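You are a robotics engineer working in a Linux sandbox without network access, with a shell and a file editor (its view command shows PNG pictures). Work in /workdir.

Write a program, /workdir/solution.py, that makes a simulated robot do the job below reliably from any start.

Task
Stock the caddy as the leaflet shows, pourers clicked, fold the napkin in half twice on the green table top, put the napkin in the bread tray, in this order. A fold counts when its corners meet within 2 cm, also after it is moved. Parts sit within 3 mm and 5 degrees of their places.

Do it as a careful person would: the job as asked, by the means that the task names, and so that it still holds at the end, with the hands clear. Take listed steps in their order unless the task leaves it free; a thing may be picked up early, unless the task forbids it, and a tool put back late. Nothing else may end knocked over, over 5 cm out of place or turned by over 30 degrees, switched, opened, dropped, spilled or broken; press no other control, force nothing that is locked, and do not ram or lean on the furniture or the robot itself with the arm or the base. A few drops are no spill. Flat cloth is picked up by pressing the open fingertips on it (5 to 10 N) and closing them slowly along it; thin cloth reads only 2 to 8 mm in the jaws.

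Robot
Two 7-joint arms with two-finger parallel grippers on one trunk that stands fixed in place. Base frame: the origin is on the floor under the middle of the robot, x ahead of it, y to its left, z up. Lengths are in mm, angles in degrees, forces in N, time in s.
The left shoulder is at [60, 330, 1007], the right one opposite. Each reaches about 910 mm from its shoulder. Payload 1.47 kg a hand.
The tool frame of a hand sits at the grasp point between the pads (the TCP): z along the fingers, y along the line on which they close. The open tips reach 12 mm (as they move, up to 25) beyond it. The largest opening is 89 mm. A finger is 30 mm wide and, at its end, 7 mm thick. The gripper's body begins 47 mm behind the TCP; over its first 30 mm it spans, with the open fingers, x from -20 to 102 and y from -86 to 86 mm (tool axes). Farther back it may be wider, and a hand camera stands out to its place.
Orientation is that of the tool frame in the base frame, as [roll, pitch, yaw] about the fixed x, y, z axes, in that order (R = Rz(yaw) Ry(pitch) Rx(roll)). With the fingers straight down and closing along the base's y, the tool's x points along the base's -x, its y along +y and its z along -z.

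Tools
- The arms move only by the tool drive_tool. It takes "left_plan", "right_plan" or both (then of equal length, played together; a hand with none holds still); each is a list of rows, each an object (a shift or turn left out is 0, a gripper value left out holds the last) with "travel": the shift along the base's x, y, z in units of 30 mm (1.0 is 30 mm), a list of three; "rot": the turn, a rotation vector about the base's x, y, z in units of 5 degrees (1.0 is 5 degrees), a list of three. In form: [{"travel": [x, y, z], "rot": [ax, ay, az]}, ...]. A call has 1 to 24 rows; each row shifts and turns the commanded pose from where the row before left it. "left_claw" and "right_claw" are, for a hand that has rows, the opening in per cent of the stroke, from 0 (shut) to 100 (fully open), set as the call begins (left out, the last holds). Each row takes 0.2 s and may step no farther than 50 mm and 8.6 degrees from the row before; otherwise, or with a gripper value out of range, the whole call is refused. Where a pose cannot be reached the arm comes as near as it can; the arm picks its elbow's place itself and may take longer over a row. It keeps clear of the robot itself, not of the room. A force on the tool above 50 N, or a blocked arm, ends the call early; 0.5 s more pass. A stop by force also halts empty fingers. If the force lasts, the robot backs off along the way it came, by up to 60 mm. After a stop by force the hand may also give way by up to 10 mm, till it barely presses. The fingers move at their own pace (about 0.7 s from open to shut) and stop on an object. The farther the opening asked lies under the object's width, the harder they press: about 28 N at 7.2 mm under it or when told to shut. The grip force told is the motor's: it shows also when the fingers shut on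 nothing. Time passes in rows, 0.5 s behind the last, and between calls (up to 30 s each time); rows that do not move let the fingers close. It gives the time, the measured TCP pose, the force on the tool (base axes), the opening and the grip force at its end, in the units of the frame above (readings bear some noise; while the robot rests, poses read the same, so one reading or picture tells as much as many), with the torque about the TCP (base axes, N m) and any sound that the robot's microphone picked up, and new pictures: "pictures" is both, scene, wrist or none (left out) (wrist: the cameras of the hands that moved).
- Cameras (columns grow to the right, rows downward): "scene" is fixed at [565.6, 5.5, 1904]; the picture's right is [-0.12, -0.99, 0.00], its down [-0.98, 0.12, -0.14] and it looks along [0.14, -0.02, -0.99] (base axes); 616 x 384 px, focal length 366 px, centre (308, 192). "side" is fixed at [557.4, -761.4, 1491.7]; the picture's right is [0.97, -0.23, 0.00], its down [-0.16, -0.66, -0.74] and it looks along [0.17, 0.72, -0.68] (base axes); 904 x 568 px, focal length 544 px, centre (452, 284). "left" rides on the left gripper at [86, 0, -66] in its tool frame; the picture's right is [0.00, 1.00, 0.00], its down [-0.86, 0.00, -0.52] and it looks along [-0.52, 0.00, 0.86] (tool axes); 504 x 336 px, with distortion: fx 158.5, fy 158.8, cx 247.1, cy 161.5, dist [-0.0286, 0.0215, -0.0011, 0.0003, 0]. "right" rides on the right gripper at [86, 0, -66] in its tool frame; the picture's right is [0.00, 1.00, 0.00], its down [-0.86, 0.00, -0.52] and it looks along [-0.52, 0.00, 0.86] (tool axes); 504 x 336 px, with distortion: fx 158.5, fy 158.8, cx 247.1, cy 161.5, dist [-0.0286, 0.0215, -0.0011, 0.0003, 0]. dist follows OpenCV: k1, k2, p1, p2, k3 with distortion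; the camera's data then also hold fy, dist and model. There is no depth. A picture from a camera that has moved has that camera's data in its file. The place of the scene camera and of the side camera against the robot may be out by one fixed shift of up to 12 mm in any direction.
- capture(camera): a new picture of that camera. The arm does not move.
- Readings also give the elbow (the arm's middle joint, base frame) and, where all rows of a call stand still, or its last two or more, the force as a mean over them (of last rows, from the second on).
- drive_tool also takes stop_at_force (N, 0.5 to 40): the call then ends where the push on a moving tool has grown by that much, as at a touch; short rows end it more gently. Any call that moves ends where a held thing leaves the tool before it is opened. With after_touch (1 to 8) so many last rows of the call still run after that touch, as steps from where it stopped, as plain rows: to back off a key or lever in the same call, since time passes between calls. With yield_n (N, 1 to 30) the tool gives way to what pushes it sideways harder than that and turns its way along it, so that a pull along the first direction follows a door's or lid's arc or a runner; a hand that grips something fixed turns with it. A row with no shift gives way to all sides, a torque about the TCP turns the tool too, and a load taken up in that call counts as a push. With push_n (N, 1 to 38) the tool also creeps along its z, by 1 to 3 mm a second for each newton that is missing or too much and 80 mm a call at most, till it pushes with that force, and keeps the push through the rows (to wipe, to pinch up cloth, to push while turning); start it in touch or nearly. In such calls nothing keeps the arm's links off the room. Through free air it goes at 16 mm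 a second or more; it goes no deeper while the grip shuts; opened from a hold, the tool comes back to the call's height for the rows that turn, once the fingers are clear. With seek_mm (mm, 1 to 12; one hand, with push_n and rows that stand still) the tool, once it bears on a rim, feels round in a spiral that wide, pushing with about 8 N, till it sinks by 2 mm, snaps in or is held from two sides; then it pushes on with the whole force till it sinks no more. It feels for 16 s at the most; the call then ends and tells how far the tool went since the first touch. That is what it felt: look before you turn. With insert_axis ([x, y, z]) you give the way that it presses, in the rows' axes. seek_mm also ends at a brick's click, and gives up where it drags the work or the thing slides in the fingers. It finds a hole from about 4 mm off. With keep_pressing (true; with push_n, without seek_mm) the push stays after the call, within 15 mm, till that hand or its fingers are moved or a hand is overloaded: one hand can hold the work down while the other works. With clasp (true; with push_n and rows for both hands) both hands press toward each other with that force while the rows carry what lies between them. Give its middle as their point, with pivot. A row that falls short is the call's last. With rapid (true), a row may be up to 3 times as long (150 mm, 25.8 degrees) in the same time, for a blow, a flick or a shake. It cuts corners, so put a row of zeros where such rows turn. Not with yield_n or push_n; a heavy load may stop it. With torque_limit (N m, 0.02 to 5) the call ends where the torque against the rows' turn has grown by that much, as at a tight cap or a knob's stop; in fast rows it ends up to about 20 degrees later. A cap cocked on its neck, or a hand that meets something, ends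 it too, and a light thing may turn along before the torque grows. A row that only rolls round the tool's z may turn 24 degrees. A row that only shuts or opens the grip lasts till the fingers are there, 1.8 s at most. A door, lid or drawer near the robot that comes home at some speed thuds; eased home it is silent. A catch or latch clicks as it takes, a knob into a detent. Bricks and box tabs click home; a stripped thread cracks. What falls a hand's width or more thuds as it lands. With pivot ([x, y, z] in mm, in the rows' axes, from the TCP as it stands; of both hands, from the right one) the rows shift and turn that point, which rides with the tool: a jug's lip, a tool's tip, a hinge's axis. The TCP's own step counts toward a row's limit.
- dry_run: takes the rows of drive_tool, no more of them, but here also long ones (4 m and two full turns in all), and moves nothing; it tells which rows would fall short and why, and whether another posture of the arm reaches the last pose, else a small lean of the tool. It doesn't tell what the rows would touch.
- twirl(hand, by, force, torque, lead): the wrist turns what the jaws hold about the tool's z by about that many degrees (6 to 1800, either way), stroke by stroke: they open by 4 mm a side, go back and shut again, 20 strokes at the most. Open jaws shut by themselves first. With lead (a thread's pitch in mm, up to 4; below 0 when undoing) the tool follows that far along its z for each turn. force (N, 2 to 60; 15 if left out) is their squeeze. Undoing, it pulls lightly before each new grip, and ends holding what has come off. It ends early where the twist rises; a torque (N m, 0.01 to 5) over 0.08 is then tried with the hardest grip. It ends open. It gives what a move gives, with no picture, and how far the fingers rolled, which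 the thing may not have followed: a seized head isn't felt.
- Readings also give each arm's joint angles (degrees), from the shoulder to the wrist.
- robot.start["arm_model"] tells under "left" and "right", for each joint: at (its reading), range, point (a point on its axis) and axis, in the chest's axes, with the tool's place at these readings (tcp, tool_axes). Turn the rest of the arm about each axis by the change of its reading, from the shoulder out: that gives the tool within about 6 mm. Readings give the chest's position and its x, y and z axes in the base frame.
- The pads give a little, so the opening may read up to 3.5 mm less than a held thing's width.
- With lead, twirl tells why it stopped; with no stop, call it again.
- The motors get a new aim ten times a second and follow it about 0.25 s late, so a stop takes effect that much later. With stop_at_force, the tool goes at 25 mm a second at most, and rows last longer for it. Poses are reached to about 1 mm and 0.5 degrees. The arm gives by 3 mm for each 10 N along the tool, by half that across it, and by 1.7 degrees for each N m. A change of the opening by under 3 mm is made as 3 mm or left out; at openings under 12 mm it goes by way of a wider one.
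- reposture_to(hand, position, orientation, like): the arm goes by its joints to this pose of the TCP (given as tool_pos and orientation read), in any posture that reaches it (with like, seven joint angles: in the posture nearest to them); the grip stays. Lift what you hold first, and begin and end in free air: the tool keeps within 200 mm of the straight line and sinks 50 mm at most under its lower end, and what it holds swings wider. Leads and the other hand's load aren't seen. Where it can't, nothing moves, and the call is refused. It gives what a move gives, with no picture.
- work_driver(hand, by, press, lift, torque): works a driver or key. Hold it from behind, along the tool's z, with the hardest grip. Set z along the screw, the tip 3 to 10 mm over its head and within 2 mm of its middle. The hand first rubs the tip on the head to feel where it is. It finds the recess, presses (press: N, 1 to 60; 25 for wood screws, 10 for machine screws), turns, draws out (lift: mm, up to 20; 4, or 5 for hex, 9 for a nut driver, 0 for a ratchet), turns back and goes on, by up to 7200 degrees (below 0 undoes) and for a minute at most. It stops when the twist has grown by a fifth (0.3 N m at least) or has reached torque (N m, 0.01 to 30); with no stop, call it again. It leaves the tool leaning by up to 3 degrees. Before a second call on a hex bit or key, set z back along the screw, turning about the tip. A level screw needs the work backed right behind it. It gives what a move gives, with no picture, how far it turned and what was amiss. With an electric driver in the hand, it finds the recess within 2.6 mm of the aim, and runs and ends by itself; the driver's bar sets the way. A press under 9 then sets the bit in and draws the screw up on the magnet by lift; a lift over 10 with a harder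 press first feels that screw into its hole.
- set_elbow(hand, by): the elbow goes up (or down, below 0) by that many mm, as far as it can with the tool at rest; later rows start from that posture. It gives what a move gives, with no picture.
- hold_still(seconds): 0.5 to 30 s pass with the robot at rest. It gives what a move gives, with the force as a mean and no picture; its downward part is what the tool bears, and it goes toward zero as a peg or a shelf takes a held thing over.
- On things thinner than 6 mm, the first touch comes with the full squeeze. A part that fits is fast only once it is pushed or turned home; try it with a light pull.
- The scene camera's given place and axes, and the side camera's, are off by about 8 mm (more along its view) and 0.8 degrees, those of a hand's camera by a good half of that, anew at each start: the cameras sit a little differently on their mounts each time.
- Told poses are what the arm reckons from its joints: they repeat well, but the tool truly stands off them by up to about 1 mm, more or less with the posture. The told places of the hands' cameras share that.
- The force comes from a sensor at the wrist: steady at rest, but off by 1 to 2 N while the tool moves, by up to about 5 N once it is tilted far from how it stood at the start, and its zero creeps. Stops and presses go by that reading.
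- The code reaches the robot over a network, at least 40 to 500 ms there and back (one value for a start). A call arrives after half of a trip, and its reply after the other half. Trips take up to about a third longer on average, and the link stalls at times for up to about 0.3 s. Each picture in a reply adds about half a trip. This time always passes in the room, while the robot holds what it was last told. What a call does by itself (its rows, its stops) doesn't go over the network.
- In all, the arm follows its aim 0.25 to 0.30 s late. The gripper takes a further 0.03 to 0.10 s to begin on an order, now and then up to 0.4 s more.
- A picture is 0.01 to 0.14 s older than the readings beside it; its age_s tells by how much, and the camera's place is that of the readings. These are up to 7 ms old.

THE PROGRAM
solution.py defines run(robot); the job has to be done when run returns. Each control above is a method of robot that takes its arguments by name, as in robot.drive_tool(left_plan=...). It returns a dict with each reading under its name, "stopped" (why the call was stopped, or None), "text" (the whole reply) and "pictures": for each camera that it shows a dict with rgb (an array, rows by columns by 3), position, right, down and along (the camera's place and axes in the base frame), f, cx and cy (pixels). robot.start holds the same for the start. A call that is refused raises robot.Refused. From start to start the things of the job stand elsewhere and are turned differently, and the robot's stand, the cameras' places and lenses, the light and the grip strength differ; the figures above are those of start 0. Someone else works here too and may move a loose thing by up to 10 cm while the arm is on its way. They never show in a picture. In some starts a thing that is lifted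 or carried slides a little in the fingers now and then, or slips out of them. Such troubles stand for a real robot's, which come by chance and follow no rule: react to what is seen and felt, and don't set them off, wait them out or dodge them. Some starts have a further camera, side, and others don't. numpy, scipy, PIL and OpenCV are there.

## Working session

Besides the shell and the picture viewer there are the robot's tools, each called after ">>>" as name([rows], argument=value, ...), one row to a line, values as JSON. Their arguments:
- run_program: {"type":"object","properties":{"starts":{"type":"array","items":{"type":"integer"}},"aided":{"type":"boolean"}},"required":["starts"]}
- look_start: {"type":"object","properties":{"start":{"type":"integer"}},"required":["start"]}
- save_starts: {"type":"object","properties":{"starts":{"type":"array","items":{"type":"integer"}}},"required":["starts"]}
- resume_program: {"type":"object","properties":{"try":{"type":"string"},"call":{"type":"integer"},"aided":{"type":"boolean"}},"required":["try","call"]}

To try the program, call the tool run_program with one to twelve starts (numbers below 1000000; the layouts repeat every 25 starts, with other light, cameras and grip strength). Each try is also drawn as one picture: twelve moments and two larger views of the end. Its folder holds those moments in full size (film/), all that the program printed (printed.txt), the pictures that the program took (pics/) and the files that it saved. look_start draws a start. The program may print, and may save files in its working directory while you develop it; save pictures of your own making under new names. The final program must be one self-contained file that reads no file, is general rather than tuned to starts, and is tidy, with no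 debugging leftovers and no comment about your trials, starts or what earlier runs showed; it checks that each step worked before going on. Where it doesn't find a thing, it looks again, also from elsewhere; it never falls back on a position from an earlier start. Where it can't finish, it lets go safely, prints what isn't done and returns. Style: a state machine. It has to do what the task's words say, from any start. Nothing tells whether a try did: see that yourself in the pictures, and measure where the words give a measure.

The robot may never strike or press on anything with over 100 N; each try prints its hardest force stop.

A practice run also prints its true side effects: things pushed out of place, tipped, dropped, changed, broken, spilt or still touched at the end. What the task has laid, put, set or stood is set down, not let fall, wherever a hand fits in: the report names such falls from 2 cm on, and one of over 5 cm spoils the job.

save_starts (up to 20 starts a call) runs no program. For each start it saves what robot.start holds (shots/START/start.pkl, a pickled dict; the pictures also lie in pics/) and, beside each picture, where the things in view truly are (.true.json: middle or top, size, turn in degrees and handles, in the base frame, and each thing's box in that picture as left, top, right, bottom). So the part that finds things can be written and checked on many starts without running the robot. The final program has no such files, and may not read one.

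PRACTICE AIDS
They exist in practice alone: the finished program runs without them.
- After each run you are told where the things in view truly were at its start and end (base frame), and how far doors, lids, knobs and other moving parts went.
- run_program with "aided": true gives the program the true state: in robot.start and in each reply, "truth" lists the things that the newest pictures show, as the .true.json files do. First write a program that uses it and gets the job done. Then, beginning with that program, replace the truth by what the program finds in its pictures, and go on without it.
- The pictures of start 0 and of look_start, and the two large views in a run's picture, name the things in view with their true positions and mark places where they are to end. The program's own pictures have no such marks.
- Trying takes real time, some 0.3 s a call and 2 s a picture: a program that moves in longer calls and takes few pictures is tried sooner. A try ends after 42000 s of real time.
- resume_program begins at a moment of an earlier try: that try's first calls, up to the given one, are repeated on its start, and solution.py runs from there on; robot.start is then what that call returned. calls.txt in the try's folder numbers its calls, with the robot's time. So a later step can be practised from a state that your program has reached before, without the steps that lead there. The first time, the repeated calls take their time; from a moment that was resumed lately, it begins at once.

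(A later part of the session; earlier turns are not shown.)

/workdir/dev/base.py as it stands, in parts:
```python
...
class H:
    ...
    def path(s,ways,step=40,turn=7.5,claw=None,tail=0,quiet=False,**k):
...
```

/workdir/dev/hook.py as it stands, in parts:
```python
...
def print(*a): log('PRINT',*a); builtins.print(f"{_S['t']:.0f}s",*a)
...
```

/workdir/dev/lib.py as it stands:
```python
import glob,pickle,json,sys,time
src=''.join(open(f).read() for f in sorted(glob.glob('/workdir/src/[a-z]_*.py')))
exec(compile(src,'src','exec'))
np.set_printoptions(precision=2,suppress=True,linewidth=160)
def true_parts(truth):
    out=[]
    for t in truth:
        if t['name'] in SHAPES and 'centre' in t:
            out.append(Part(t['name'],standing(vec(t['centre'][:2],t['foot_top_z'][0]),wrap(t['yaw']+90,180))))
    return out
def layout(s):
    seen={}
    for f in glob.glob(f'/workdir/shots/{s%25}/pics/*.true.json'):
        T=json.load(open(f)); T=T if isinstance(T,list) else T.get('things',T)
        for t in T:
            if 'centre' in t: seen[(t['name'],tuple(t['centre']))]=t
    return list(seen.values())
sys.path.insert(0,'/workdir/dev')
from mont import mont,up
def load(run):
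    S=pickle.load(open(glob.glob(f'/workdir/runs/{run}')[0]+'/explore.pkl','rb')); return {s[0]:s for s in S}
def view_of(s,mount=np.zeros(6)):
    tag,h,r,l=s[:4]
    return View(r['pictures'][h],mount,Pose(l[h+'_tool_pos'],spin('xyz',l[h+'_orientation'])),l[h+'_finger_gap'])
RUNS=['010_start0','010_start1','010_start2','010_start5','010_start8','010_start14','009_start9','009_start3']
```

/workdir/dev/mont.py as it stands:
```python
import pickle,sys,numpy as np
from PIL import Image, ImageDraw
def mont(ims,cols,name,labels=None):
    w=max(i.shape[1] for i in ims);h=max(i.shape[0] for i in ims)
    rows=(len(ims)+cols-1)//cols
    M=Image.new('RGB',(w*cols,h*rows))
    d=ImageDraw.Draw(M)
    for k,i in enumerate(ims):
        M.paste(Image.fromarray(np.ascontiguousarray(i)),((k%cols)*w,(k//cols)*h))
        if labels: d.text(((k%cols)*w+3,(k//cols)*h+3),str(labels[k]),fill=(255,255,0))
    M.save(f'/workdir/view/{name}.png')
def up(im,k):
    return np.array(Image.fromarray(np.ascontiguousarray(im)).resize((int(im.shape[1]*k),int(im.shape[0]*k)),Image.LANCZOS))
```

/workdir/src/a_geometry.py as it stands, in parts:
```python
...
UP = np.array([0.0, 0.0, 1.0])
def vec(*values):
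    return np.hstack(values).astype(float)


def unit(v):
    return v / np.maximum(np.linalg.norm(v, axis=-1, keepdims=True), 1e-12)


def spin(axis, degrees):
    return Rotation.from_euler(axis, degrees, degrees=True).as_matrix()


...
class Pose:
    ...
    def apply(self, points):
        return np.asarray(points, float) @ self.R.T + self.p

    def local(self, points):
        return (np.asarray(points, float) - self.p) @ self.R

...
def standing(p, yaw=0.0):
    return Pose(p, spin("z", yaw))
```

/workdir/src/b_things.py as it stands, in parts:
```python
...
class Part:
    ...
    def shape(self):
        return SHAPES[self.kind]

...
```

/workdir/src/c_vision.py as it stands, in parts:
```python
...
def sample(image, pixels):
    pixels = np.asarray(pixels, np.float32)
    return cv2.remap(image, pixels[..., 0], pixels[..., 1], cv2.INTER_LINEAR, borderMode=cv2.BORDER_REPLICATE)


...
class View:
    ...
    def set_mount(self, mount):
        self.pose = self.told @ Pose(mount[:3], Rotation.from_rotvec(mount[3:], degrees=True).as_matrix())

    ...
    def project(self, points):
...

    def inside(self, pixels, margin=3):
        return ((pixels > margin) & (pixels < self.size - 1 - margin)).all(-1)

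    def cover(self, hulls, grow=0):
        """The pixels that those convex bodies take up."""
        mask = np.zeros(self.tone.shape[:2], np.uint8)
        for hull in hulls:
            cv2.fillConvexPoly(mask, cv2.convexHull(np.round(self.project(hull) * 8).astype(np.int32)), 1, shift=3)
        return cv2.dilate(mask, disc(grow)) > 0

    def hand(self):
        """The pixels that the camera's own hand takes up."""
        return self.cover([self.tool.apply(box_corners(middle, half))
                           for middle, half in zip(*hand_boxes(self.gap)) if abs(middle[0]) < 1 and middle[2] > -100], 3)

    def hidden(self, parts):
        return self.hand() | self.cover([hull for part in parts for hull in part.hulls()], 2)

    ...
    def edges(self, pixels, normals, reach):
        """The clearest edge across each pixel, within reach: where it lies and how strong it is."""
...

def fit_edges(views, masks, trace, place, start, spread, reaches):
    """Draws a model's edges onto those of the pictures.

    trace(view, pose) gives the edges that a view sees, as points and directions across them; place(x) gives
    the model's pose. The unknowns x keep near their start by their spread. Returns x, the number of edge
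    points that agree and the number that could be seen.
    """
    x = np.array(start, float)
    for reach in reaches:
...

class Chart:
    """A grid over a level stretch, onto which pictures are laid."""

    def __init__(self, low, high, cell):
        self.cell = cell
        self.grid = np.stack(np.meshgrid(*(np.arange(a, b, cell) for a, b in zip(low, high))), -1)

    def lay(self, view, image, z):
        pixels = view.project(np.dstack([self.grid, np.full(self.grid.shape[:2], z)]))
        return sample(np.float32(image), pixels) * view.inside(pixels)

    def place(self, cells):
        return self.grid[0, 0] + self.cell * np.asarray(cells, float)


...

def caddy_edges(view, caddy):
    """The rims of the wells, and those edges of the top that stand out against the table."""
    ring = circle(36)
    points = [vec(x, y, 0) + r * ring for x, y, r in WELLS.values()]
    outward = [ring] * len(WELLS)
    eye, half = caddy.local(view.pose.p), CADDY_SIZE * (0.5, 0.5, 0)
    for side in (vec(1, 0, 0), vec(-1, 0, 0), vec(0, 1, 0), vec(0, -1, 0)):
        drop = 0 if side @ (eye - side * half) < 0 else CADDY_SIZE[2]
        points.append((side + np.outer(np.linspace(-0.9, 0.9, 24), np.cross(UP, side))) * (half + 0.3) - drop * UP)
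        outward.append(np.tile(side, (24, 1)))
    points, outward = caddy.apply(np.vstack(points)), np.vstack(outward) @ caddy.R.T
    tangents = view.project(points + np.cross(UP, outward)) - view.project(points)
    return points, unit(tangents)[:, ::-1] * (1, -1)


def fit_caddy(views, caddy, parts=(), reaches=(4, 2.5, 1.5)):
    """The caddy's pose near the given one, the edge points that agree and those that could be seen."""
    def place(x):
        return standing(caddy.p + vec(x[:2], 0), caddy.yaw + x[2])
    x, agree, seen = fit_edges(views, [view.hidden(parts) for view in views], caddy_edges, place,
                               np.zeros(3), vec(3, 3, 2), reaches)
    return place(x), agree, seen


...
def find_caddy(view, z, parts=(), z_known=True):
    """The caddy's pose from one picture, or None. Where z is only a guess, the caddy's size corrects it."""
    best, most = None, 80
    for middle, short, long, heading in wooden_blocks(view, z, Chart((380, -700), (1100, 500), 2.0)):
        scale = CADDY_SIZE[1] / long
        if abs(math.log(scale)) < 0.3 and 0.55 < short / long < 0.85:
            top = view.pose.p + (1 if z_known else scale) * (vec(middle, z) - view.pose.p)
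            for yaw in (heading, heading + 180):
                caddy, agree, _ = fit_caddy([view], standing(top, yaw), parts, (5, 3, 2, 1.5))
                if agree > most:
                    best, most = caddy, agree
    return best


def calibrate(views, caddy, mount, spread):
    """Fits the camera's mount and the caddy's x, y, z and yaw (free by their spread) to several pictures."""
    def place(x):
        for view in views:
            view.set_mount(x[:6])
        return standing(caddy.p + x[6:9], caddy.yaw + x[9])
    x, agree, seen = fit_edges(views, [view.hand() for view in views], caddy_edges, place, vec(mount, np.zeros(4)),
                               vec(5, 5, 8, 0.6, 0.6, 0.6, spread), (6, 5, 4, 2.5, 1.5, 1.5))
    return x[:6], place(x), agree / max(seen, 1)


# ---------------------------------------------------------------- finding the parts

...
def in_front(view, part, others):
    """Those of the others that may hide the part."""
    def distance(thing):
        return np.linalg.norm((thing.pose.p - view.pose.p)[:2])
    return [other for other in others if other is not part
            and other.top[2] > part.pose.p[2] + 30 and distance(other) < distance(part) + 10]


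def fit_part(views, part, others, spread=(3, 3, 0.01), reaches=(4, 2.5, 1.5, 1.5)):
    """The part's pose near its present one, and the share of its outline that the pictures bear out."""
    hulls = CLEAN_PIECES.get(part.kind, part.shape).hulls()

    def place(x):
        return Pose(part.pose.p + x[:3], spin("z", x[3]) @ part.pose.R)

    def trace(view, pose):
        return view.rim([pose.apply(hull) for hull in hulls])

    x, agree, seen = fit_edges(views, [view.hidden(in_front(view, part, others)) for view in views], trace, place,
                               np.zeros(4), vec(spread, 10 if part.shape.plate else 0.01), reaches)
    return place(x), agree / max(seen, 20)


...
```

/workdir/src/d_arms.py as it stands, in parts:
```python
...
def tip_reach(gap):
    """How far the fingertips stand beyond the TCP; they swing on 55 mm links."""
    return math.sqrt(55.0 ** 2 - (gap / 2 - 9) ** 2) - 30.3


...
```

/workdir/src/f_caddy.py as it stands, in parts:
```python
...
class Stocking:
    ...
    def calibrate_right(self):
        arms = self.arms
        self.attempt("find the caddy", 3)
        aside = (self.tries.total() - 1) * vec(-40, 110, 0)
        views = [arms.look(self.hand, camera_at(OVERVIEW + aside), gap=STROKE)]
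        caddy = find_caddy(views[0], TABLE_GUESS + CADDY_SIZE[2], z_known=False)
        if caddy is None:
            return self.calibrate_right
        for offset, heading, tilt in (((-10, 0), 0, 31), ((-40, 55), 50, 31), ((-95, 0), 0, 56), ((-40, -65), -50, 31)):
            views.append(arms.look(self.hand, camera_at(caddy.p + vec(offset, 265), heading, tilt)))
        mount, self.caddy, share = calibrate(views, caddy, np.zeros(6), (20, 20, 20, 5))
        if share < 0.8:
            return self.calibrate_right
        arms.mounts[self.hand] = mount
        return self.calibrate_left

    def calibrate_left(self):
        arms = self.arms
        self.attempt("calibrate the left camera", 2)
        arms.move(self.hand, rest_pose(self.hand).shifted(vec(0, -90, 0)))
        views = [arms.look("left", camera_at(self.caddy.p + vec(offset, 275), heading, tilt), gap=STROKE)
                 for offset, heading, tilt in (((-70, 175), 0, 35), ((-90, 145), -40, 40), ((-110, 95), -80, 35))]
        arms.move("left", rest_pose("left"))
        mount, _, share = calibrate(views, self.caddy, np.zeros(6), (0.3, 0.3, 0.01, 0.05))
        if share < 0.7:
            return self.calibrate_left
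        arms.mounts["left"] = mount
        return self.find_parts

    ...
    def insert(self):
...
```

```bash
cd /workdir; grep -n -B22 -A8 'SLID OUT' runs/012_start22/log.txt | cut -c1-170; grep -n -B8 -A3 'MOVED' runs/012_start16/log.txt runs/012_start19/log.txt| cut -c1-200; cat > /tmp/t6.py <<'E'
import sys; sys.path.insert(0,'dev')
from lib import *
for run,kind in (('012_start16','table number'),('012_start19','pourer')):
    S=pickle.load(open(f'runs/{run}/explore.pkl','rb')); last=None
    for i,s in enumerate(S):
        T=[(t['centre'],t['tilt'],t['yaw']) for t in s[2]['truth'] if t['name']==kind and 'centre' in t]
        if T!=last: print(i,s[0],s[3]['t'],T)
        last=T
E
python3 /tmp/t6.py
```

```text
57-  #44 54.7 r 7  [601.3, -105.9, 845.7] F [0.1, -0.3, 0.5] gap 48.0  
58-  #45 shot 16 right
59-    fit salt shaker [ 605.09 -104.31  742.95] moved [ 1.36  0.53 -0.  ] yaw 8.0 share 1.0 err [3.09 1.69 3.45] tilt 0 yaw 8.0
60-  #46 56.4 r 4  [602.1, -105.6, 795.0] F [0.2, -0.4, 0.3] gap 48.0  
61-  #47 57.5 r 2 {'stop_at_force': 5} [602.8, -105.2, 790.4] F [0.3, -0.4, 0.2] gap 48.0  
62-  #48 58.5 r 1  [602.9, -105.3, 790.4] F [0.2, -0.4, 0.4] gap 35.5  
63-  #49 59.4 r 1  [602.9, -105.3, 790.4] F [0.0, -0.1, 0.4] gap 35.5  
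64-  #50 shot 17 right
65-ok salt shaker shut [0. 0. 0.] tilt 0 gap 35.5 t 59.4
66-  #51 60.8 r 3  [602.3, -105.7, 813.3] F [0.0, -0.4, -0.6] gap 35.5  
67-  #52 61.6 r 1  [602.6, -105.7, 813.3] F [-0.1, -0.2, -0.4] gap 35.5  
68-  #53 shot 18 right
69-ok salt shaker lift [ 0.3 -0.6  0.1] tilt 0 gap 35.5 t 61.6
70-  #54 63.3 r 4  [603.0, -104.6, 941.8] F [0.0, -0.3, 0.5] gap 33.6  
71-  #55 63.8 r 1  [603.0, -104.8, 941.6] F [-0.1, -0.5, 0.1] gap 0.0 stopped in row 1 (right hand): the held thing left the tool; the commanded pose is now the measured 
72-  #56 64.6 r 1  [603.0, -104.8, 941.4] F [-0.1, -0.6, 0.2] gap 0.0  
73-  #57 shot 19 right
74-SLID salt shaker up [-8.00e-02 -1.49e+00 -1.52e+02] tilt 0 gap 0.0 t 64.6
75-  #58 67.4 r 10  [602.9, -105.2, 940.2] F [0.2, -0.4, 0.4] gap 0.0  
76-  #59 68.2 r 1  [602.8, -105.4, 940.3] F [0.1, -0.5, 0.3] gap 0.0  
77-  #60 shot 20 right
78-SLID salt shaker side [ 1.200e-01 -8.900e-01 -1.509e+02] tilt 0 gap 0.0 t 68.2
79:SLID OUT salt shaker side
80-  #61 69.6 r 1  [602.8, -105.4, 940.3] F [0.0, -0.4, 0.6] gap 47.7  
81-  #62 71.9 r 8  [640.8, -249.9, 1052.7] F [0.2, -0.6, 0.5] gap 88.3  
82-  #63 shot 21 right
83-  #64 73.8 r 5  [557.1, -358.6, 961.3] F [-0.1, -0.4, 0.2] gap 56.3  
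84-  #65 shot 22 right
85-Stocking.take table number Plan(room=20.0, worth=11.368220416319431, tilt=32, pick_heading=-9.0, place_heading=0.0, way_out=[array([ 0.,  0., 20.]), array([ 0.,  0., 7
86-  #66 75.9 r 6  [596.0, -358.1, 838.8] F [0.0, 0.0, 0.4] gap 56.3  
87-  #67 shot 23 right
runs/012_start16/log.txt-125-ok pourer down [-0.47  0.12  0.51] tilt 1 gap 24.1 t 103.7
runs/012_start16/log.txt-126-  #96 106.9 r 7 {'stop_at_force': 5} [545.2, -259.7, 769.1] F [0.2, -0.4, 0.0] gap 24.1 stopped in row 7 (right hand): the force on the tool changed by as much as was aske
runs/012_start16/log.txt-127-  #97 107.7 r 1  [545.2, -260.0, 769.1] F [0.3, -0.6, -0.2] gap 24.1  
runs/012_start16/log.txt-128-  #98 shot 34 right
runs/012_start16/log.txt-129-ok pourer set [-0.12 -0.36  0.19] tilt 0 gap 24.1 t 107.7
runs/012_start16/log.txt-130-  #99 108.8 r 1  [545.1, -261.0, 769.4] F [0.2, -0.4, -0.4] gap 36.1  
runs/012_start16/log.txt-131-  #100 111.8 r 11  [640.5, -249.5, 1048.5] F [0.2, -0.5, -0.2] gap 88.8  
runs/012_start16/log.txt-132-  #101 shot 35 right
runs/012_start16/log.txt:133:MOVED table number (580.0, -383.0, 762.0) 64.76
runs/012_start16/log.txt-134-  #102 113.8 r 4  [661.8, -303.2, 956.6] F [0.2, -0.1, -0.5] gap 23.5  
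runs/012_start16/log.txt-135-  #103 shot 36 right
runs/012_start16/log.txt-136-Stocking.take number stand Plan(room=np.float64(16.77681225768819), worth=np.float64(11.5), tilt=32, pick_heading=np.float64(2.366250343057963), place_heading=np.float64(0
--
runs/012_start19/log.txt-124-  #96 103.7 r 4  [561.0, -268.8, 960.0] F [-0.5, -0.1, -0.1] gap 36.0  
runs/012_start19/log.txt-125-  #97 shot 33 right
runs/012_start19/log.txt-126-Stocking.take pourer Plan(room=np.float64(8.774463653564453), worth=np.float64(11.274463653564453), tilt=32, pick_heading=np.float64(6.446141357066501), place_heading=np.f
runs/012_start19/log.txt-127-  #98 105.6 r 6  [596.8, -269.7, 819.2] F [-0.9, -0.1, -0.2] gap 36.0  
runs/012_start19/log.txt-128-  #99 shot 34 right
runs/012_start19/log.txt-129-    fit pourer [ 600.32 -268.95  740.8 ] moved [-0. -0.  0.] yaw 35.0 share 0.0 err [58.32 29.05  0.8 ] tilt 2 yaw 37.0
runs/012_start19/log.txt-130-  #100 108.4 r 9  [640.7, -249.9, 1050.9] F [-0.8, -0.1, -0.3] gap 88.8  
runs/012_start19/log.txt-131-  #101 shot 35 right
runs/012_start19/log.txt:132:MOVED pourer (539.0, -300.0, 760.0) 70.21
runs/012_start19/log.txt-133-  #102 110.2 r 4  [646.8, -260.3, 959.1] F [-0.7, -0.1, -0.2] gap 24.4  
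runs/012_start19/log.txt-134-  #103 shot 36 right
runs/012_start19/log.txt-135-Stocking.take number stand Plan(room=20.0, worth=np.float64(11.5), tilt=32, pick_heading=np.float64(6.371318061216889), place_heading=np.float64(0.0), way_out=[array([ 0.,
0 0 Stocking.calibrate_right 9.0 [([573.0, -319.0, 769.0], 0, -71.0)]
20 20 Stocking.take 67.2 [([573.0, -319.0, 769.0], 0, -72.0)]
21 21 Stocking.take 69.3 [([572.0, -319.0, 793.0], 0, -72.0)]
22 22 Stocking.take 71.6 [([573.0, -319.0, 919.0], 0, -72.0)]
23 23 Stocking.take 75.1 [([573.0, -320.0, 919.0], 0, -72.0)]
24 24 Stocking.take 77.2 [([574.0, -319.0, 819.0], 0, -72.0)]
25 25 Stocking.take 81.0 [([573.0, -319.0, 769.0], 0, -72.0)]
35 35 Stocking.take 111.8 [([580.0, -383.0, 762.0], 90, -48.0)]
0 0 Stocking.calibrate_right 9.3 [([588.0, -133.0, 760.0], 0, -125.0), ([602.0, -269.0, 760.0], 0, -55.0)]
34 34 Stocking.take 105.6 [([588.0, -133.0, 760.0], 0, -125.0), ([542.0, -298.0, 760.0], 2, -53.0)]
35 35 Stocking.take 108.4 [([588.0, -133.0, 760.0], 0, -125.0), ([539.0, -300.0, 760.0], 0, -53.0)]
```

```bash
cd /workdir; for d in runs/012_* runs/011_*; do echo $d $(grep -h 'calibrate \[' $d/log.txt | head -1 | cut -c14-150); done; grep -h '    fit' runs/012_start17/log.txt runs/012_start61/log.txt | cut -c1-140;  grep -h -A3 'check pepper' runs/011_start6/log.txt | cut -c1-200; grep -h 'fit pepper' runs/011_start6/log.txt
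```

```text
runs/012_start11 [-2.2 -5.85 -4.11 -0.06 -0.2 0.14] [ 809.43 -227.83 762.74] -0.39 0.89
runs/012_start13 [ 0.23 -3.15 -8.68 -0.24 0.37 0.43] [ 809.97 -226.34 760.95] 0.16 0.97
runs/012_start16 [ 1.69 -0.2 10.66 -0.38 0.29 -0.08] [ 810.74 -225.48 760.81] -0.22 0.97
runs/012_start17 [-7.34 -1.88 -3.31 0.22 0.07 -0.89] [ 809.04 -222.18 761.37] 1.09 0.96
runs/012_start18 [-2.19 1.84 8.49 -0.36 -0.02 -0.21] [ 809.66 -225.71 761.4 ] 0.26 0.97
runs/012_start19 [ 1.14 -5.32 1.96 0.03 0.22 -0.34] [ 808.32 -224.95 762.8 ] 0.14 0.97
runs/012_start21 [ 3.34 -3.65 -6.42 0.26 0.23 0.02] [ 810.95 -224.79 762.19] 0.23 0.97
runs/012_start22 [ 0.16 -3.54 0.16 -0.67 -0.31 0.04] [ 811.73 -223.84 764.95] -0.15 0.97
runs/012_start36 [ -0.02 -4.33 -10.5 -0.28 -0.63 -0.2 ] [ 810.2 -226.08 760.75] 0.1 0.97
runs/012_start61 [ 3.68 -3.16 14.78 -0.43 -1.01 1.48] [ 809.3 -225.75 761.23] -0.91 0.96
runs/011_start10 [-6.15 -0.78 -1.25 0.04 -0.14 -0.1 ] [ 811.47 -226.17 760.64] 0.0 0.96
runs/011_start11 [-1.65 -5.88 -4. -0.08 -0.3 0.17] [ 809.41 -227.84 762.43] -0.42 0.88
runs/011_start12 [-1.47 -5.6 2.69 -0.73 -0.28 0.03] [ 809.28 -225.39 762.14] 0.4 0.98
runs/011_start3 [ 1.76 1.69 10.27 0.3 0.89 -0.85] [ 808.88 -225.81 761.19] 0.28 0.98
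runs/011_start4 [-1.12 6.59 11.33 0.1 -0.33 0.33] [ 810.16 -225.24 761.96] -0.16 0.96
runs/011_start6 [ 0.28 -3.68 -3.07 -0.05 -0.62 -0.11] [ 810.08 -225.4 760.7 ] -0.06 0.97
runs/011_start7 [-3.63 -3.15 -4.2 -0.48 0.56 -0.66] [ 809.91 -222. 761.99] 0.74 0.97
runs/011_start9 [ 6.57 -3.18 -6.14 -0.11 -0.39 0.99] [ 811.07 -227.03 761.29] -0.56 0.97
    fit oil bottle [ 693.51 -104.97  739.37] moved [-0.53  1.21 -0.  ] yaw 14.0 share 0.9 err [-1.49  4.03 -0.63] tilt 0 yaw 14.0
    fit salt shaker [ 631.69 -163.96  739.37] moved [ 0.65  1.22 -0.  ] yaw 2.0 share 1.0 err [-0.31  4.04 -0.13] tilt 0 yaw 2.0
    fit table number [ 550.19 -356.15  739.37] moved [0.15 1.03 0.  ] yaw 14.2 share 0.89 err [-0.81  3.85 -0.63] tilt 0 yaw 14.0
    fit pourer [542.02 -96.64 739.37] moved [-0.02 -0.46 -0.  ] yaw -35.0 share 1.0 err [-0.98  2.36 -0.63] tilt 0 yaw -35.0
    fit number stand [ 705.19 -221.34  739.37] moved [ 0.15 -0.16  0.  ] yaw 23.0 share 0.8 err [-0.81  2.66 -0.63] tilt 0 yaw 23.0
    fit toothpick cover [ 549.14 -246.89  739.37] moved [ 0.1  -0.71  0.  ] yaw 4.0 share 0.91 err [-0.86  2.11 -0.13] tilt 0 yaw 4.0
    fit vinegar bottle [ 686.32 -319.22  739.37] moved [ 0.28 -0.04 -0.  ] yaw -7.0 share 0.82 err [-0.68  2.78 -0.63] tilt 0 yaw -7.0
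    fit toothpick pot [ 613.65 -326.13  739.37] moved [0.61 0.05 0.  ] yaw -10.0 share 0.72 err [-0.35  2.87 -0.13] tilt 0 yaw -10.0
    fit oil bottle [ 689.5  -160.24  739.23] moved [ 0.2  -0.49 -0.  ] yaw 0.0 share 0.98 err [-0.5  -1.24 -0.77] tilt 0 yaw 0.0
    fit salt shaker [ 631.54 -152.81  739.23] moved [ 1.25 -1.06 -0.  ] yaw -12.0 share 0.92 err [ 0.54 -1.81 -0.27] tilt 0 yaw -12.0
    fit table number [ 550.18 -332.78  739.23] moved [ 0.88 -2.02 -0.  ] yaw 9.2 share 0.88 err [ 0.18 -2.78 -0.77] tilt 0 yaw 10.0
    fit pourer [ 562.05 -109.98  739.23] moved [ 0.75 -1.22 -0.  ] yaw -33.0 share 1.0 err [ 0.05 -1.98 -0.77] tilt 0 yaw -33.0
    fit number stand [ 699.72 -228.51  739.23] moved [ 1.42 -0.75 -0.  ] yaw 27.0 share 0.84 err [ 0.72 -1.51 -0.77] tilt 0 yaw 27.0
    fit toothpick cover [ 550.84 -264.65  739.23] moved [-0.46 -1.89  0.  ] yaw 1.0 share 0.88 err [-1.16 -2.65 -0.27] tilt 0 yaw 1.0
    fit vinegar bottle [ 691.84 -314.74  739.23] moved [-0.46 -0.99 -0.  ] yaw 0.0 share 0.87 err [-1.16 -1.74 -0.77] tilt 0 yaw 0.0
    fit toothpick pot [ 630.66 -313.95  739.23] moved [ 0.37 -2.2   0.  ] yaw -30.0 share 0.9 err [-0.34 -2.95 -0.27] tilt 0 yaw -30.0
Stocking.check pepper shaker
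  #284 394.4 r 7  [772.9, -287.4, 926.9] F [0.1, 0.2, -0.4] gap 42.2  
  #285 396.0 r 3  [738.3, -284.3, 938.1] F [0.0, 0.1, -0.1] gap 88.8  
  #286 shot 62 right
    fit pepper shaker [ 609.49 -225.48  738.7 ] moved [0.05 1.43 0.  ] yaw -0.0 share 0.81 err [ 0.49 -0.48 -0.8 ] tilt 0 yaw 0.0
    fit pepper shaker [ 779.63 -286.67  746.7 ] moved [ 2.21 -1.48 -0.  ] yaw -0.06 share 0.55 err [ 2.63 -0.67 -0.8 ] tilt 0 yaw -2.0
```

```bash
cd /workdir; cat >> dev/lib.py <<'E'
def shots(run): return pickle.load(open(glob.glob(f'/workdir/runs/{run}')[0]+'/explore.pkl','rb'))
E
cat > /tmp/t7.py <<'E'
import sys; sys.path.insert(0,'dev')
from lib import *
for run in ['012_start17','012_start61','012_start22','012_start11','011_start7','011_start9','012_start21']:
    S=shots(run); V=[view_of(s) for s in S[:5]]
    c=find_caddy(V[0],762,z_known=False); m=np.zeros(6)
    print(run,'first',c.p,round(c.yaw,2))
    for k in range(3):
        m,c,q=calibrate(V,c,m,(20,20,20,5)); print('   ',m,c.p,round(c.yaw,2),round(q,3))
    m,c,q=calibrate(V,standing((810,-225,762)),m,(.3,.3,.3,.01)); print('  fixed',m,c.p,round(c.yaw,2),round(q,3))
E
python3 /tmp/t7.py
```

```text
012_start17 first [ 804.41 -230.77  762.  ] 0.29
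    [-7.34 -1.88 -3.31  0.22  0.07 -0.89] [ 809.04 -222.18  761.37] 1.09 0.958
    [-7.13 -1.93 -3.28  0.22  0.04 -0.84] [ 809.05 -222.25  761.33] 1.05 0.958
    [-7.23 -1.9  -3.25  0.22  0.05 -0.86] [ 809.04 -222.22  761.31] 1.07 0.957
  fixed [-7.06 -1.92 -3.32  0.22  0.03 -0.83] [ 809.05 -222.27  761.37] 1.03 0.958
012_start61 first [ 806.45 -226.2   781.6 ] 0.66
    [ 3.68 -3.16 14.78 -0.43 -1.01  1.48] [ 809.3  -225.75  761.23] -0.91 0.962
    [ 3.49 -3.07 14.82 -0.41 -0.98  1.45] [ 809.31 -225.7   761.23] -0.89 0.964
    [ 3.5  -3.07 14.82 -0.41 -0.98  1.45] [ 809.31 -225.71  761.23] -0.9 0.964
  fixed [ 3.43 -3.07 14.76 -0.41 -0.97  1.44] [ 809.31 -225.68  761.3 ] -0.88 0.964
012_start22 first [ 811.53 -225.97  770.02] -0.08
    [ 0.16 -3.54  0.16 -0.67 -0.31  0.04] [ 811.73 -223.84  764.95] -0.15 0.973
    [ 0.17 -3.55  0.17 -0.67 -0.31  0.04] [ 811.73 -223.84  764.96] -0.15 0.972
    [ 0.16 -3.55  0.17 -0.67 -0.31  0.04] [ 811.73 -223.84  764.96] -0.15 0.972
  fixed [-0.5  -3.5   0.12 -0.66 -0.21 -0.06] [ 811.74 -223.67  765.01] -0.01 0.975
012_start11 first [ 802.79 -231.37  762.  ] -0.16
    [-2.2  -5.85 -4.11 -0.06 -0.2   0.14] [ 809.43 -227.83  762.74] -0.39 0.894
    [-2.34 -5.83 -4.11 -0.06 -0.18  0.13] [ 809.43 -227.79  762.73] -0.37 0.892
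    [-2.37 -5.82 -4.11 -0.06 -0.17  0.13] [ 809.42 -227.79  762.73] -0.37 0.893
  fixed [-2.37 -5.83 -4.09 -0.05 -0.17  0.12] [ 809.43 -227.78  762.71] -0.36 0.892
011_start7 first [ 809.33 -223.17  762.  ] 0.07
    [-3.63 -3.15 -4.2  -0.48  0.56 -0.66] [ 809.91 -222.    761.99] 0.74 0.968
    [-3.56 -3.2  -4.25 -0.49  0.55 -0.65] [ 809.92 -222.02  762.  ] 0.72 0.968
    [-3.57 -3.2  -4.25 -0.49  0.55 -0.65] [ 809.92 -222.01  762.  ] 0.73 0.968
  fixed [-3.5  -3.21 -4.25 -0.49  0.54 -0.64] [ 809.92 -222.04  762.  ] 0.71 0.968
011_start9 first [ 807.22 -221.46  757.87] 0.43
    [ 6.57 -3.18 -6.14 -0.11 -0.39  0.99] [ 811.07 -227.03  761.29] -0.56 0.97
    [ 6.42 -3.16 -6.15 -0.1  -0.37  0.97] [ 811.07 -226.99  761.29] -0.54 0.97
    [ 6.42 -3.15 -6.14 -0.1  -0.37  0.97] [ 811.07 -226.99  761.29] -0.54 0.97
  fixed [ 6.36 -3.14 -6.17 -0.1  -0.36  0.96] [ 811.06 -226.97  761.32] -0.52 0.97
012_start21 first [ 804.72 -219.87  757.86] 0.27
    [ 3.34 -3.65 -6.42  0.26  0.23  0.02] [ 810.95 -224.79  762.19] 0.23 0.972
    [ 3.37 -3.66 -6.43  0.26  0.23  0.02] [ 810.96 -224.8   762.2 ] 0.22 0.974
    [ 3.37 -3.66 -6.43  0.26  0.22  0.02] [ 810.96 -224.8   762.21] 0.22 0.975
  fixed [ 3.47 -3.67 -6.4   0.25  0.21  0.04] [ 810.96 -224.84  762.18] 0.2 0.974
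```

```bash
cd /workdir; cat > /tmp/t7.py <<'E'
import sys; sys.path.insert(0,'dev')
from lib import *
def cal2(views,caddy,mount,extra):
    c0=[v.centre.copy() for v in views]; f0=views[0].focal.copy(); d0=views[0].dist.copy()
    def place(x):
        for v,c in zip(views,c0):
            v.set_mount(x[:6]); v.centre=c+x[10:12]; v.focal=f0*(1+x[12]/100+vec(x[14],-x[14])/100); v.dist=d0+vec(x[13]/100,0,0,0,0)
        return standing(caddy.p+x[6:9],caddy.yaw+x[9])
    x,a,s=fit_edges(views,[v.hand() for v in views],caddy_edges,place,vec(mount,np.zeros(9)),vec(5,5,8,.6,.6,.6,20,20,20,5,extra),(4,2.5,1.5,1.5))
    return x,place(x),a/s
for run in ['012_start17','012_start61','012_start22','012_start11','011_start7','011_start9']:
    S=shots(run); V=[view_of(s) for s in S[:5]]
    p=S[0][2]['pictures']['right']; print(run,p['f'],p['fy'],p['cx'],p['cy'],p['dist'])
    c=find_caddy(V[0],762,z_known=False)
    m,c,q=calibrate(V,c,np.zeros(6),(20,20,20,5)); print('   ',m,c.p,round(c.yaw,2),round(q,3))
    for v in V:
        cc,a,s=fit_caddy([v],c); print('        view',cc.p-c.p,round(cc.yaw-c.yaw,2),a,s)
    for ex in ((5,5,1e-3,1e-3,1e-3),(5,5,3,3,1)):
        V=[view_of(s) for s in S[:5]]
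        x,c2,q=cal2(V,c,m,ex); print('   ',x[:6],x[10:],c2.p,round(c2.yaw,2),round(q,3))
E
python3 /tmp/t7.py
```

```text
012_start17 158.5 158.8 247.1 161.5 [-0.03  0.02 -0.    0.    0.  ]
    [-7.34 -1.88 -3.31  0.22  0.07 -0.89] [ 809.04 -222.18  761.37] 1.09 0.958
        view [0.02 0.27 0.  ] 0.13 288 312
        view [ 0.11 -0.21  0.  ] -0.02 312 312
        view [ 0.01 -0.25  0.  ] -0.01 293 293
        view [0.01 0.82 0.  ] -0.02 282 305
        view [-0.27 -0.3   0.  ] -0.09 260 260
    [-12.37  -1.56  -3.63   0.21  -0.81  -1.66] [-4.86  0.01  0.   -0.   -0.  ] [ 808.8  -221.07  761.41] 1.78 0.966
    [-12.39  -1.19  -4.81   0.32  -0.84  -1.66] [-4.96 -0.06  0.48 -0.36 -0.04] [ 808.83 -221.06  761.45] 1.79 0.966
012_start61 158.5 158.8 247.1 161.5 [-0.03  0.02 -0.    0.    0.  ]
    [ 3.68 -3.16 14.78 -0.43 -1.01  1.48] [ 809.3  -225.75  761.23] -0.91 0.962
        view [ 0.02 -0.28  0.  ] -0.14 291 312
        view [-0.18  0.48  0.  ] 0.06 312 312
        view [0.03 0.14 0.  ] -0.06 298 298
        view [-0.01 -0.71  0.  ] 0.05 288 312
        view [0.17 0.13 0.  ] 0.04 283 292
    [ 8.11 -3.65 15.09 -0.17 -0.18  2.02] [ 4.5  -1.12  0.    0.    0.  ] [ 809.35 -226.52  761.18] -1.4 0.971
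    [ 8.3  -4.18 15.21 -0.18 -0.2   2.03] [ 4.52 -1.43 -0.06  0.19  0.11] [ 809.27 -226.54  761.06] -1.41 0.969
012_start22 158.5 158.8 247.1 161.5 [-0.03  0.02 -0.    0.    0.  ]
    [ 0.16 -3.54  0.16 -0.67 -0.31  0.04] [ 811.73 -223.84  764.95] -0.15 0.973
        view [ 0.04 -0.11  0.  ] -0.08 293 312
        view [ 0.35 -0.31  0.  ] -0.03 312 312
        view [-0.34  0.23  0.  ] 0.01 290 290
        view [ 0.01 -0.17  0.  ] -0.0 294 312
        view [-0.07  0.7   0.  ] 0.15 270 270
    [ 2.66 -4.57  0.16 -0.41  0.09  0.36] [ 2.35 -1.29 -0.   -0.   -0.  ] [ 811.81 -224.18  764.99] -0.43 0.975
    [ 2.61 -4.27 -0.17 -0.37  0.1   0.36] [ 2.35 -1.19  0.12 -0.08 -0.07] [ 811.85 -224.19  765.07] -0.42 0.977
012_start11 158.5 158.8 247.1 161.5 [-0.03  0.02 -0.    0.    0.  ]
    [-2.2  -5.85 -4.11 -0.06 -0.2   0.14] [ 809.43 -227.83  762.74] -0.39 0.894
        view [-0.01 -0.13  0.  ] 0.01 295 312
        view [ 0.14 -0.23  0.  ] 0.01 312 312
        view [-0.15  0.23  0.  ] 0.01 288 290
        view [-0.   -0.19  0.  ] -0.05 287 311
        view [0.16 1.82 0.  ] 0.11 268 269
    [ 2.95 -7.41 -4.29  0.06  0.35  0.79] [ 4.06 -0.83 -0.   -0.    0.  ] [ 810.06 -228.3   763.02] -0.94 0.967
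    [ 2.95 -7.47 -4.08  0.05  0.35  0.79] [ 4.08 -0.83 -0.05 -0.15  0.01] [ 810.07 -228.3   763.01] -0.94 0.966
011_start7 158.5 158.8 247.1 161.5 [-0.03  0.02 -0.    0.    0.  ]
    [-3.63 -3.15 -4.2  -0.48  0.56 -0.66] [ 809.91 -222.    761.99] 0.74 0.968
        view [0.01 0.23 0.  ] 0.12 288 312
        view [ 0.05 -0.17  0.  ] -0.01 312 312
        view [ 0.06 -0.24  0.  ] 0.01 289 289
        view [-0.03  0.67  0.  ] -0.07 285 307
        view [-0.18 -0.25  0.  ] -0.03 266 266
    [-8.17 -2.95 -4.38 -0.41 -0.16 -1.3 ] [-4.18 -0.21  0.   -0.    0.  ] [ 809.78 -221.06  762.14] 1.33 0.969
    [-8.15 -2.74 -6.32 -0.28 -0.18 -1.3 ] [-4.25 -0.45  0.76 -0.47  0.03] [ 809.78 -221.07  762.14] 1.32 0.969
011_start9 158.5 158.8 247.1 161.5 [-0.03  0.02 -0.    0.    0.  ]
    [ 6.57 -3.18 -6.14 -0.11 -0.39  0.99] [ 811.07 -227.03  761.29] -0.56 0.97
        view [ 0.06 -0.2   0.  ] -0.09 292 312
        view [0.03 0.13 0.  ] 0.05 312 312
        view [-0.13  0.16  0.  ] -0.03 269 270
        view [ 0.02 -0.48  0.  ] 0.01 283 306
        view [0.06 0.31 0.  ] -0.0 278 279
    [ 9.83 -3.92 -5.96  0.17  0.18  1.48] [ 3.12 -1.31  0.   -0.    0.  ] [ 811.06 -227.75  761.1 ] -1.02 0.97
    [ 9.91 -3.97 -6.37  0.21  0.2   1.49] [ 3.21 -1.45  0.18 -0.2   0.03] [ 811.05 -227.75  761.07] -1.03 0.973
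```

```bash
cd /workdir; cat > /tmp/t8.py <<'E'
import sys; sys.path.insert(0,'dev')
from lib import *
ims=[]
for run in ['012_start16','012_start21']:
    S=shots(run); V=[view_of(s) for s in S[:5]]
    c=find_caddy(V[0],762,z_known=False)
    m,c,q=calibrate(V,c,np.zeros(6),(20,20,20,5))
    v=V[3]; K=7
    for sx,x0 in ((-1,150),(1,280)):
        im=up((np.clip(v.tone*vec(0.35,0.45,0.38),0,1)**0.55*255).astype(np.uint8)[175:275,x0:x0+70],K).copy()
        tip=tip_reach(v.gap); f=v.gap/2
        for (a,b) in (((-15,f,tip),(15,f,tip)),((-15,f,tip),(-15,f,tip-37)),((15,f,tip),(15,f,tip-37)),((15,f,tip),(15,f+7,tip)),((15,f+7,tip),(15,f+7,tip-12))):
            P=v.project(v.tool.apply(np.array([a,b])*(1,sx,1)))
            P=((P-(x0,175)+.5)*K).astype(int); cv2.line(im,tuple(P[0]),tuple(P[1]),(255,0,0),1)
        ims.append(im)
mont(ims,4,'a')
E
python3 /tmp/t8.py
```

```text
(no output)
```

View /workdir/view/a.png

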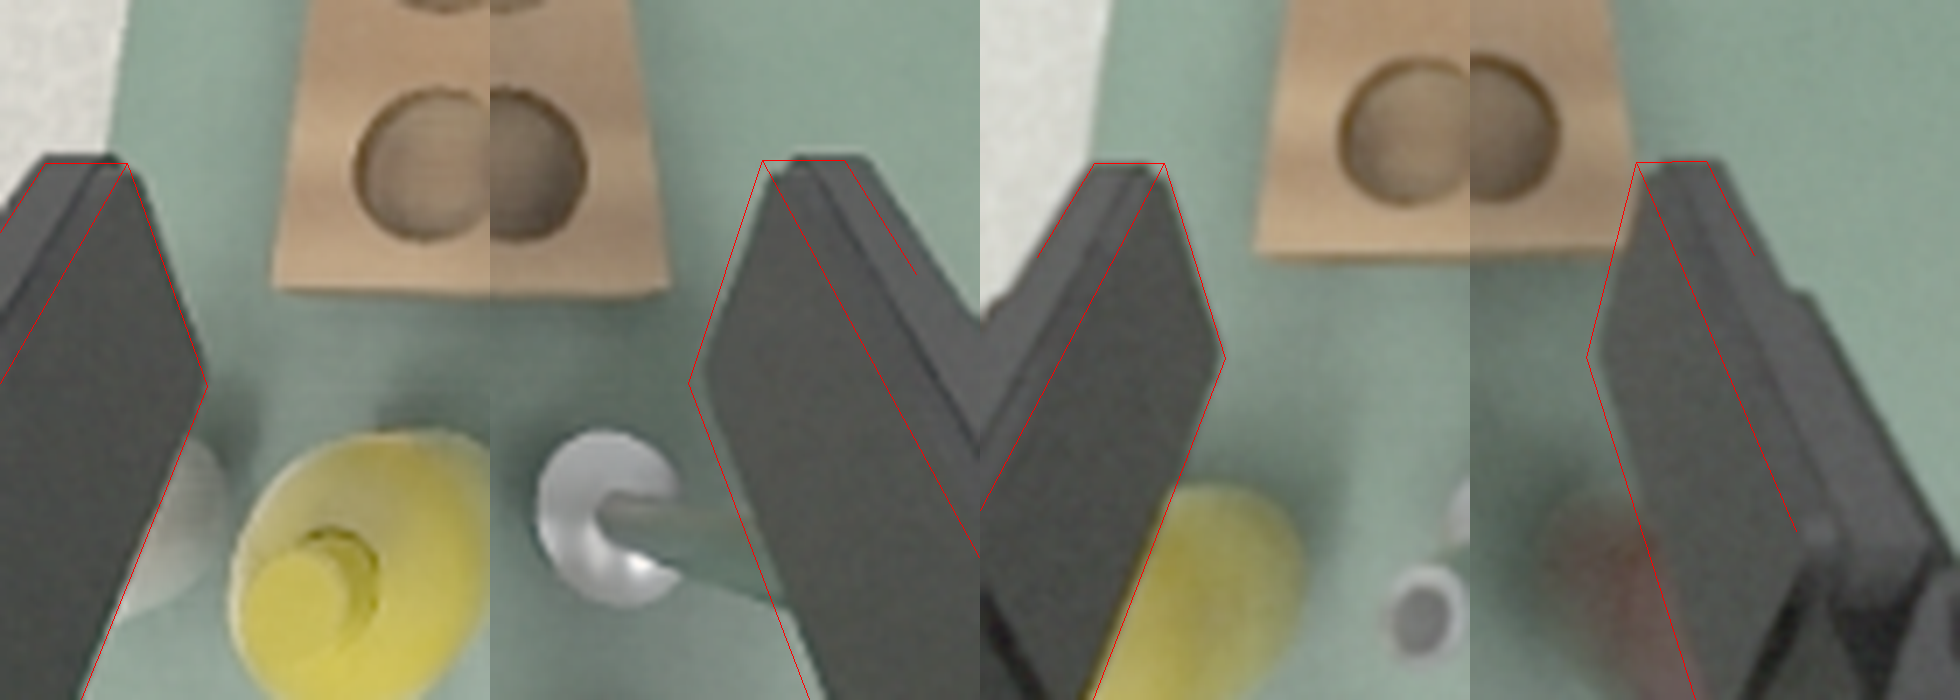

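```bash
cd /workdir; python3 - <<'E'
import re
p='src/c_vision.py'; s=open(p).read()
a=s.index('def fit_edges'); b=s.index('class Chart')
s=s[:a]+'''def fit_edges(sights, place, start, spread, reaches):
    """Draws a model's edges onto those of the pictures.

    A sight is a view, the pixels to leave out, and a function that gives the edges seen of a model at a pose,
    as points and directions across them. place(x) gives that pose for each sight. The unknowns x keep near
    their start by their spread. Returns x, the number of edge points that agree and the number in sight.
    """
    x = np.array(start, float)
    for reach in reaches:
        matches, strong = [], []
        for (view, mask, trace), pose in zip(sights, place(x)):
            points, normals = trace(view, pose)
            pixels = view.project(points)
            clear = view.inside(pixels) & (sample(mask.view(np.uint8), pixels[None])[0] == 0)
            found, strength = view.edges(pixels, normals, reach)
            weight = np.clip(strength / 0.15 - 0.3, 0, 1)
            matches.append((view, pose.local(points[clear]), found[clear], (normals * weight[:, None])[clear]))
            strong += list(weight[clear] > 0.2)

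        def misfit(y):
            return np.concatenate([((view.project(moved.apply(points)) - found) * across).sum(1)
                                   for (view, points, found, across), moved in zip(matches, place(y))]
                                  + [0.3 * (y - start) / spread])

        result = least_squares(misfit, x, loss="cauchy", f_scale=max(0.3, reach / 5), max_nfev=12, xtol=1e-5)
        x = result.x
    return x, int(np.sum(np.abs(result.fun[:-len(x)])[strong] < 0.8)) if strong else 0, len(strong)


'''+s[b:]
s=s.replace('''    tangents = view.project(points + np.cross(UP, outward)) - view.project(points)
    return points, unit(tangents)[:, ::-1] * (1, -1)
''','''    return points, view.across(points, np.cross(UP, outward))


def finger_edges(view, tool):
    """The outline of the fingertips."""
    corner = vec(0, view.gap / 2, tip_reach(view.gap))
    runs = [np.linspace(a, b, 12) + corner for a, b in FINGER_OUTLINE]
    points = np.vstack([run * (1, side, 1) for run in runs for side in (1, -1)])
    ways = np.vstack([np.tile(unit(run[-1] - run[0]) * (1, side, 1), (len(run), 1)) for run in runs for side in (1, -1)])
    return tool.apply(points), view.across(tool.apply(points), ways @ tool.R.T)
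''')
s=s.replace('''    def inside(self, pixels''','''    def across(self, points, ways):
        """The picture's directions across lines that run those ways."""
        return unit(self.project(points + ways) - self.project(points))[:, ::-1] * (1, -1)

    def inside(self, pixels''')
s=s.replace('''    def place(x):
        return standing(caddy.p + vec(x[:2], 0), caddy.yaw + x[2])
    x, agree, seen = fit_edges(views, [view.hidden(parts) for view in views], caddy_edges, place,
                               np.zeros(3), vec(3, 3, 2), reaches)
    return place(x), agree, seen''','''    def place(x):
        return [standing(caddy.p + vec(x[:2], 0), caddy.yaw + x[2])]
    x, agree, seen = fit_edges([(view, view.hidden(parts), caddy_edges)], place, np.zeros(3), vec(3, 3, 2), reaches)
    return place(x)[0], agree, seen''').replace('def fit_caddy(views,','def fit_caddy(view,').replace('fit_caddy([view],','fit_caddy(view,')
a=s.index('def calibrate('); b=s.index('# ---------------------------------------------------------------- finding the parts')
s=s[:a]+'''def calibrate(views, caddy, spread):
    """Fits the camera's mount to the fingers and the caddy, whose x, y, z and yaw are free by their spread."""
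    def place(x):
        for view in views:
            view.set_mount(x[:6])
        return [view.tool for view in views] + [standing(caddy.p + x[6:9], caddy.yaw + x[9])] * len(views)

    fingers = [(view, view.cover([]), finger_edges) for view in views]
    spread = vec(5, 5, 8, 0.6, 0.6, 0.6, spread)
    x = fit_edges(fingers, place, np.zeros(10), spread, (14, 10, 7, 5, 3, 2))[0]
    x, agree, seen = fit_edges(fingers + [(view, view.hand(), caddy_edges) for view in views], place, x, spread,
                               (6, 5, 4, 2.5, 1.5, 1.5))
    return x[:6], place(x)[-1], agree / max(seen, 1)


'''+s[b:]
s=s.replace('''        return Pose(part.pose.p + x[:3], spin("z", x[3]) @ part.pose.R)
''','''        return [Pose(part.pose.p + x[:3], spin("z", x[3]) @ part.pose.R)] * len(views)
''').replace('''    x, agree, seen = fit_edges(views, [view.hidden(in_front(view, part, others)) for view in views], trace, place,
                               np.zeros(4), vec(spread, 10 if part.shape.plate else 0.01), reaches)
    return place(x), agree''','''    x, agree, seen = fit_edges([(view, view.hidden(in_front(view, part, others)), trace) for view in views], place,
                               np.zeros(4), vec(spread, 10 if part.shape.plate else 0.01), reaches)
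    return place(x)[0], agree''')
s=s.replace('''def caddy_edges(view''','''# Straight runs of a finger's outline, from the middle of its pad's front edge, in the tool's axes.
FINGER_OUTLINE = (((-15, 0.6, -30), (-15, 0.6, -3)), ((-12, 0.6, 0), (12, 0.6, 0)), ((15, 3, 0.2), (15, 7, 0.2)),
                  ((15, 8, -2), (15, 8, -10)), ((15, 11, -17), (15, 11, -35)))


def caddy_edges(view''')
open(p,'w').write(s)
p='src/f_caddy.py'; s=open(p).read()
s=s.replace('fit_caddy([view],','fit_caddy(view,').replace('calibrate(views, caddy, np.zeros(6), (20','calibrate(views, caddy, (20').replace('calibrate(views, self.caddy, np.zeros(6), (0.3','calibrate(views, self.caddy, (0.3')
open(p,'w').write(s)
E
cat > /tmp/t9.py <<'E'
import sys; sys.path.insert(0,'dev')
from lib import *
import os
R=[];C=[]
for d in sorted(glob.glob('runs/01[12]_*')):
    run=d[5:]
    if run=='011_start11': continue
    S=shots(run); V=[view_of(s) for s in S[:5]]
    c=find_caddy(V[0],762,z_known=False)
    m,c,q=calibrate(V,c,(20,20,20,5)); 
    res=[]
    for v in V:
        P,N=finger_edges(v,v.tool); px=v.project(P); f,st=v.edges(px,N,3); r=((f-px)*N).sum(1).reshape(-1,2,12); res.append(r*np.array([1,-1])[None,:,None])
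    res=np.median(np.array(res),axis=(0,3)); R.append(res); C.append(np.r_[c.p-[810,-225,762],c.yaw])
    print(run[4:].ljust(8),m,C[-1],round(q,3))
print('mean res',np.mean(R,0).T,'\nstd',np.std(R,0).T); print(np.mean(C,0),np.std(C,0))
E
python3 /tmp/t9.py
```

```text
start10  [-7.48 -0.5  -1.46  0.08  0.08 -0.2 ] [ 1.41 -0.99 -1.17  0.09] 0.878
start12  [-1.56 -6.97  3.55 -0.97 -0.26  0.08] [-0.5  -0.43 -0.81  0.36] 0.876
start3   [ 1.98 -5.24 13.24 -2.75  0.64 -0.76] [-6.24  3.47  5.62 -0.05] 0.382
start4   [-5.84 -5.8  16.51 -7.6   1.03 -0.21] [  3.37 -11.72  19.21   2.56] 0.254
start6   [-0.77 -5.27 -3.38 -0.31 -0.47 -0.25] [ 0.3  -0.1  -1.24  0.07] 0.875
start7   [ 1.02 -4.24 -4.53 -0.68 -0.15  0.06] [ 0.02  1.8   0.18 -0.04] 0.852
start9   [ 1.71 -2.3  -7.65  0.08  0.33  0.2 ] [ 1.01 -0.63  0.74  0.28] 0.834
start11  [-3.5  -7.72 -3.06 -0.12 -0.1  -0.01] [ 0.96 -1.96  0.14 -0.2 ] 0.817
start13  [ 0.27 -4.63 -8.43 -0.49  0.37  0.47] [ 0.15 -1.38 -1.47  0.11] 0.87
start16  [ 0.95 -7.59 14.68 -5.48  0.52 -0.32] [2.18 5.09 8.99 1.43] 0.296
start17  [-1.37 -4.33 -2.25 -0.19 -0.83  0.12] [-0.56  1.09 -1.97  0.02] 0.812
start18  [-2.73 -0.39  8.92 -0.82  0.06 -0.09] [ 8.97 -0.74 -0.98  0.04] 0.382
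start19  [ 0.74 -7.83  3.87 -0.44  0.31 -0.27] [-1.47 -0.05 -1.03  0.06] 0.863
start21  [ 2.97 -3.47 -6.15  0.28  0.3   0.05] [ 0.93  0.19 -0.04  0.2 ] 0.893
start22  [-5.01 -5.84  3.31 -2.6   2.25 -0.78] [ 3.58 -8.03  1.62  0.9 ] 0.571
start36  [ -1.18  -5.25 -11.11  -0.42  -0.45  -0.28] [ 0.32 -0.9  -0.95  0.2 ] 0.87
start61  [-0.98 -4.21 14.67 -0.55 -0.31  0.64] [-0.48  0.76 -0.88 -0.04] 0.785
mean res [[-0.32 -0.09 -0.01  0.34 -1.32]
 [-0.22  0.08 -0.17  0.2  -1.29]] 
std [[0.37 0.37 0.19 0.39 0.69]
 [0.29 0.23 0.25 0.39 0.87]]
[ 0.82 -0.86  1.53  0.35] [2.92 3.76 5.19 0.67]
```

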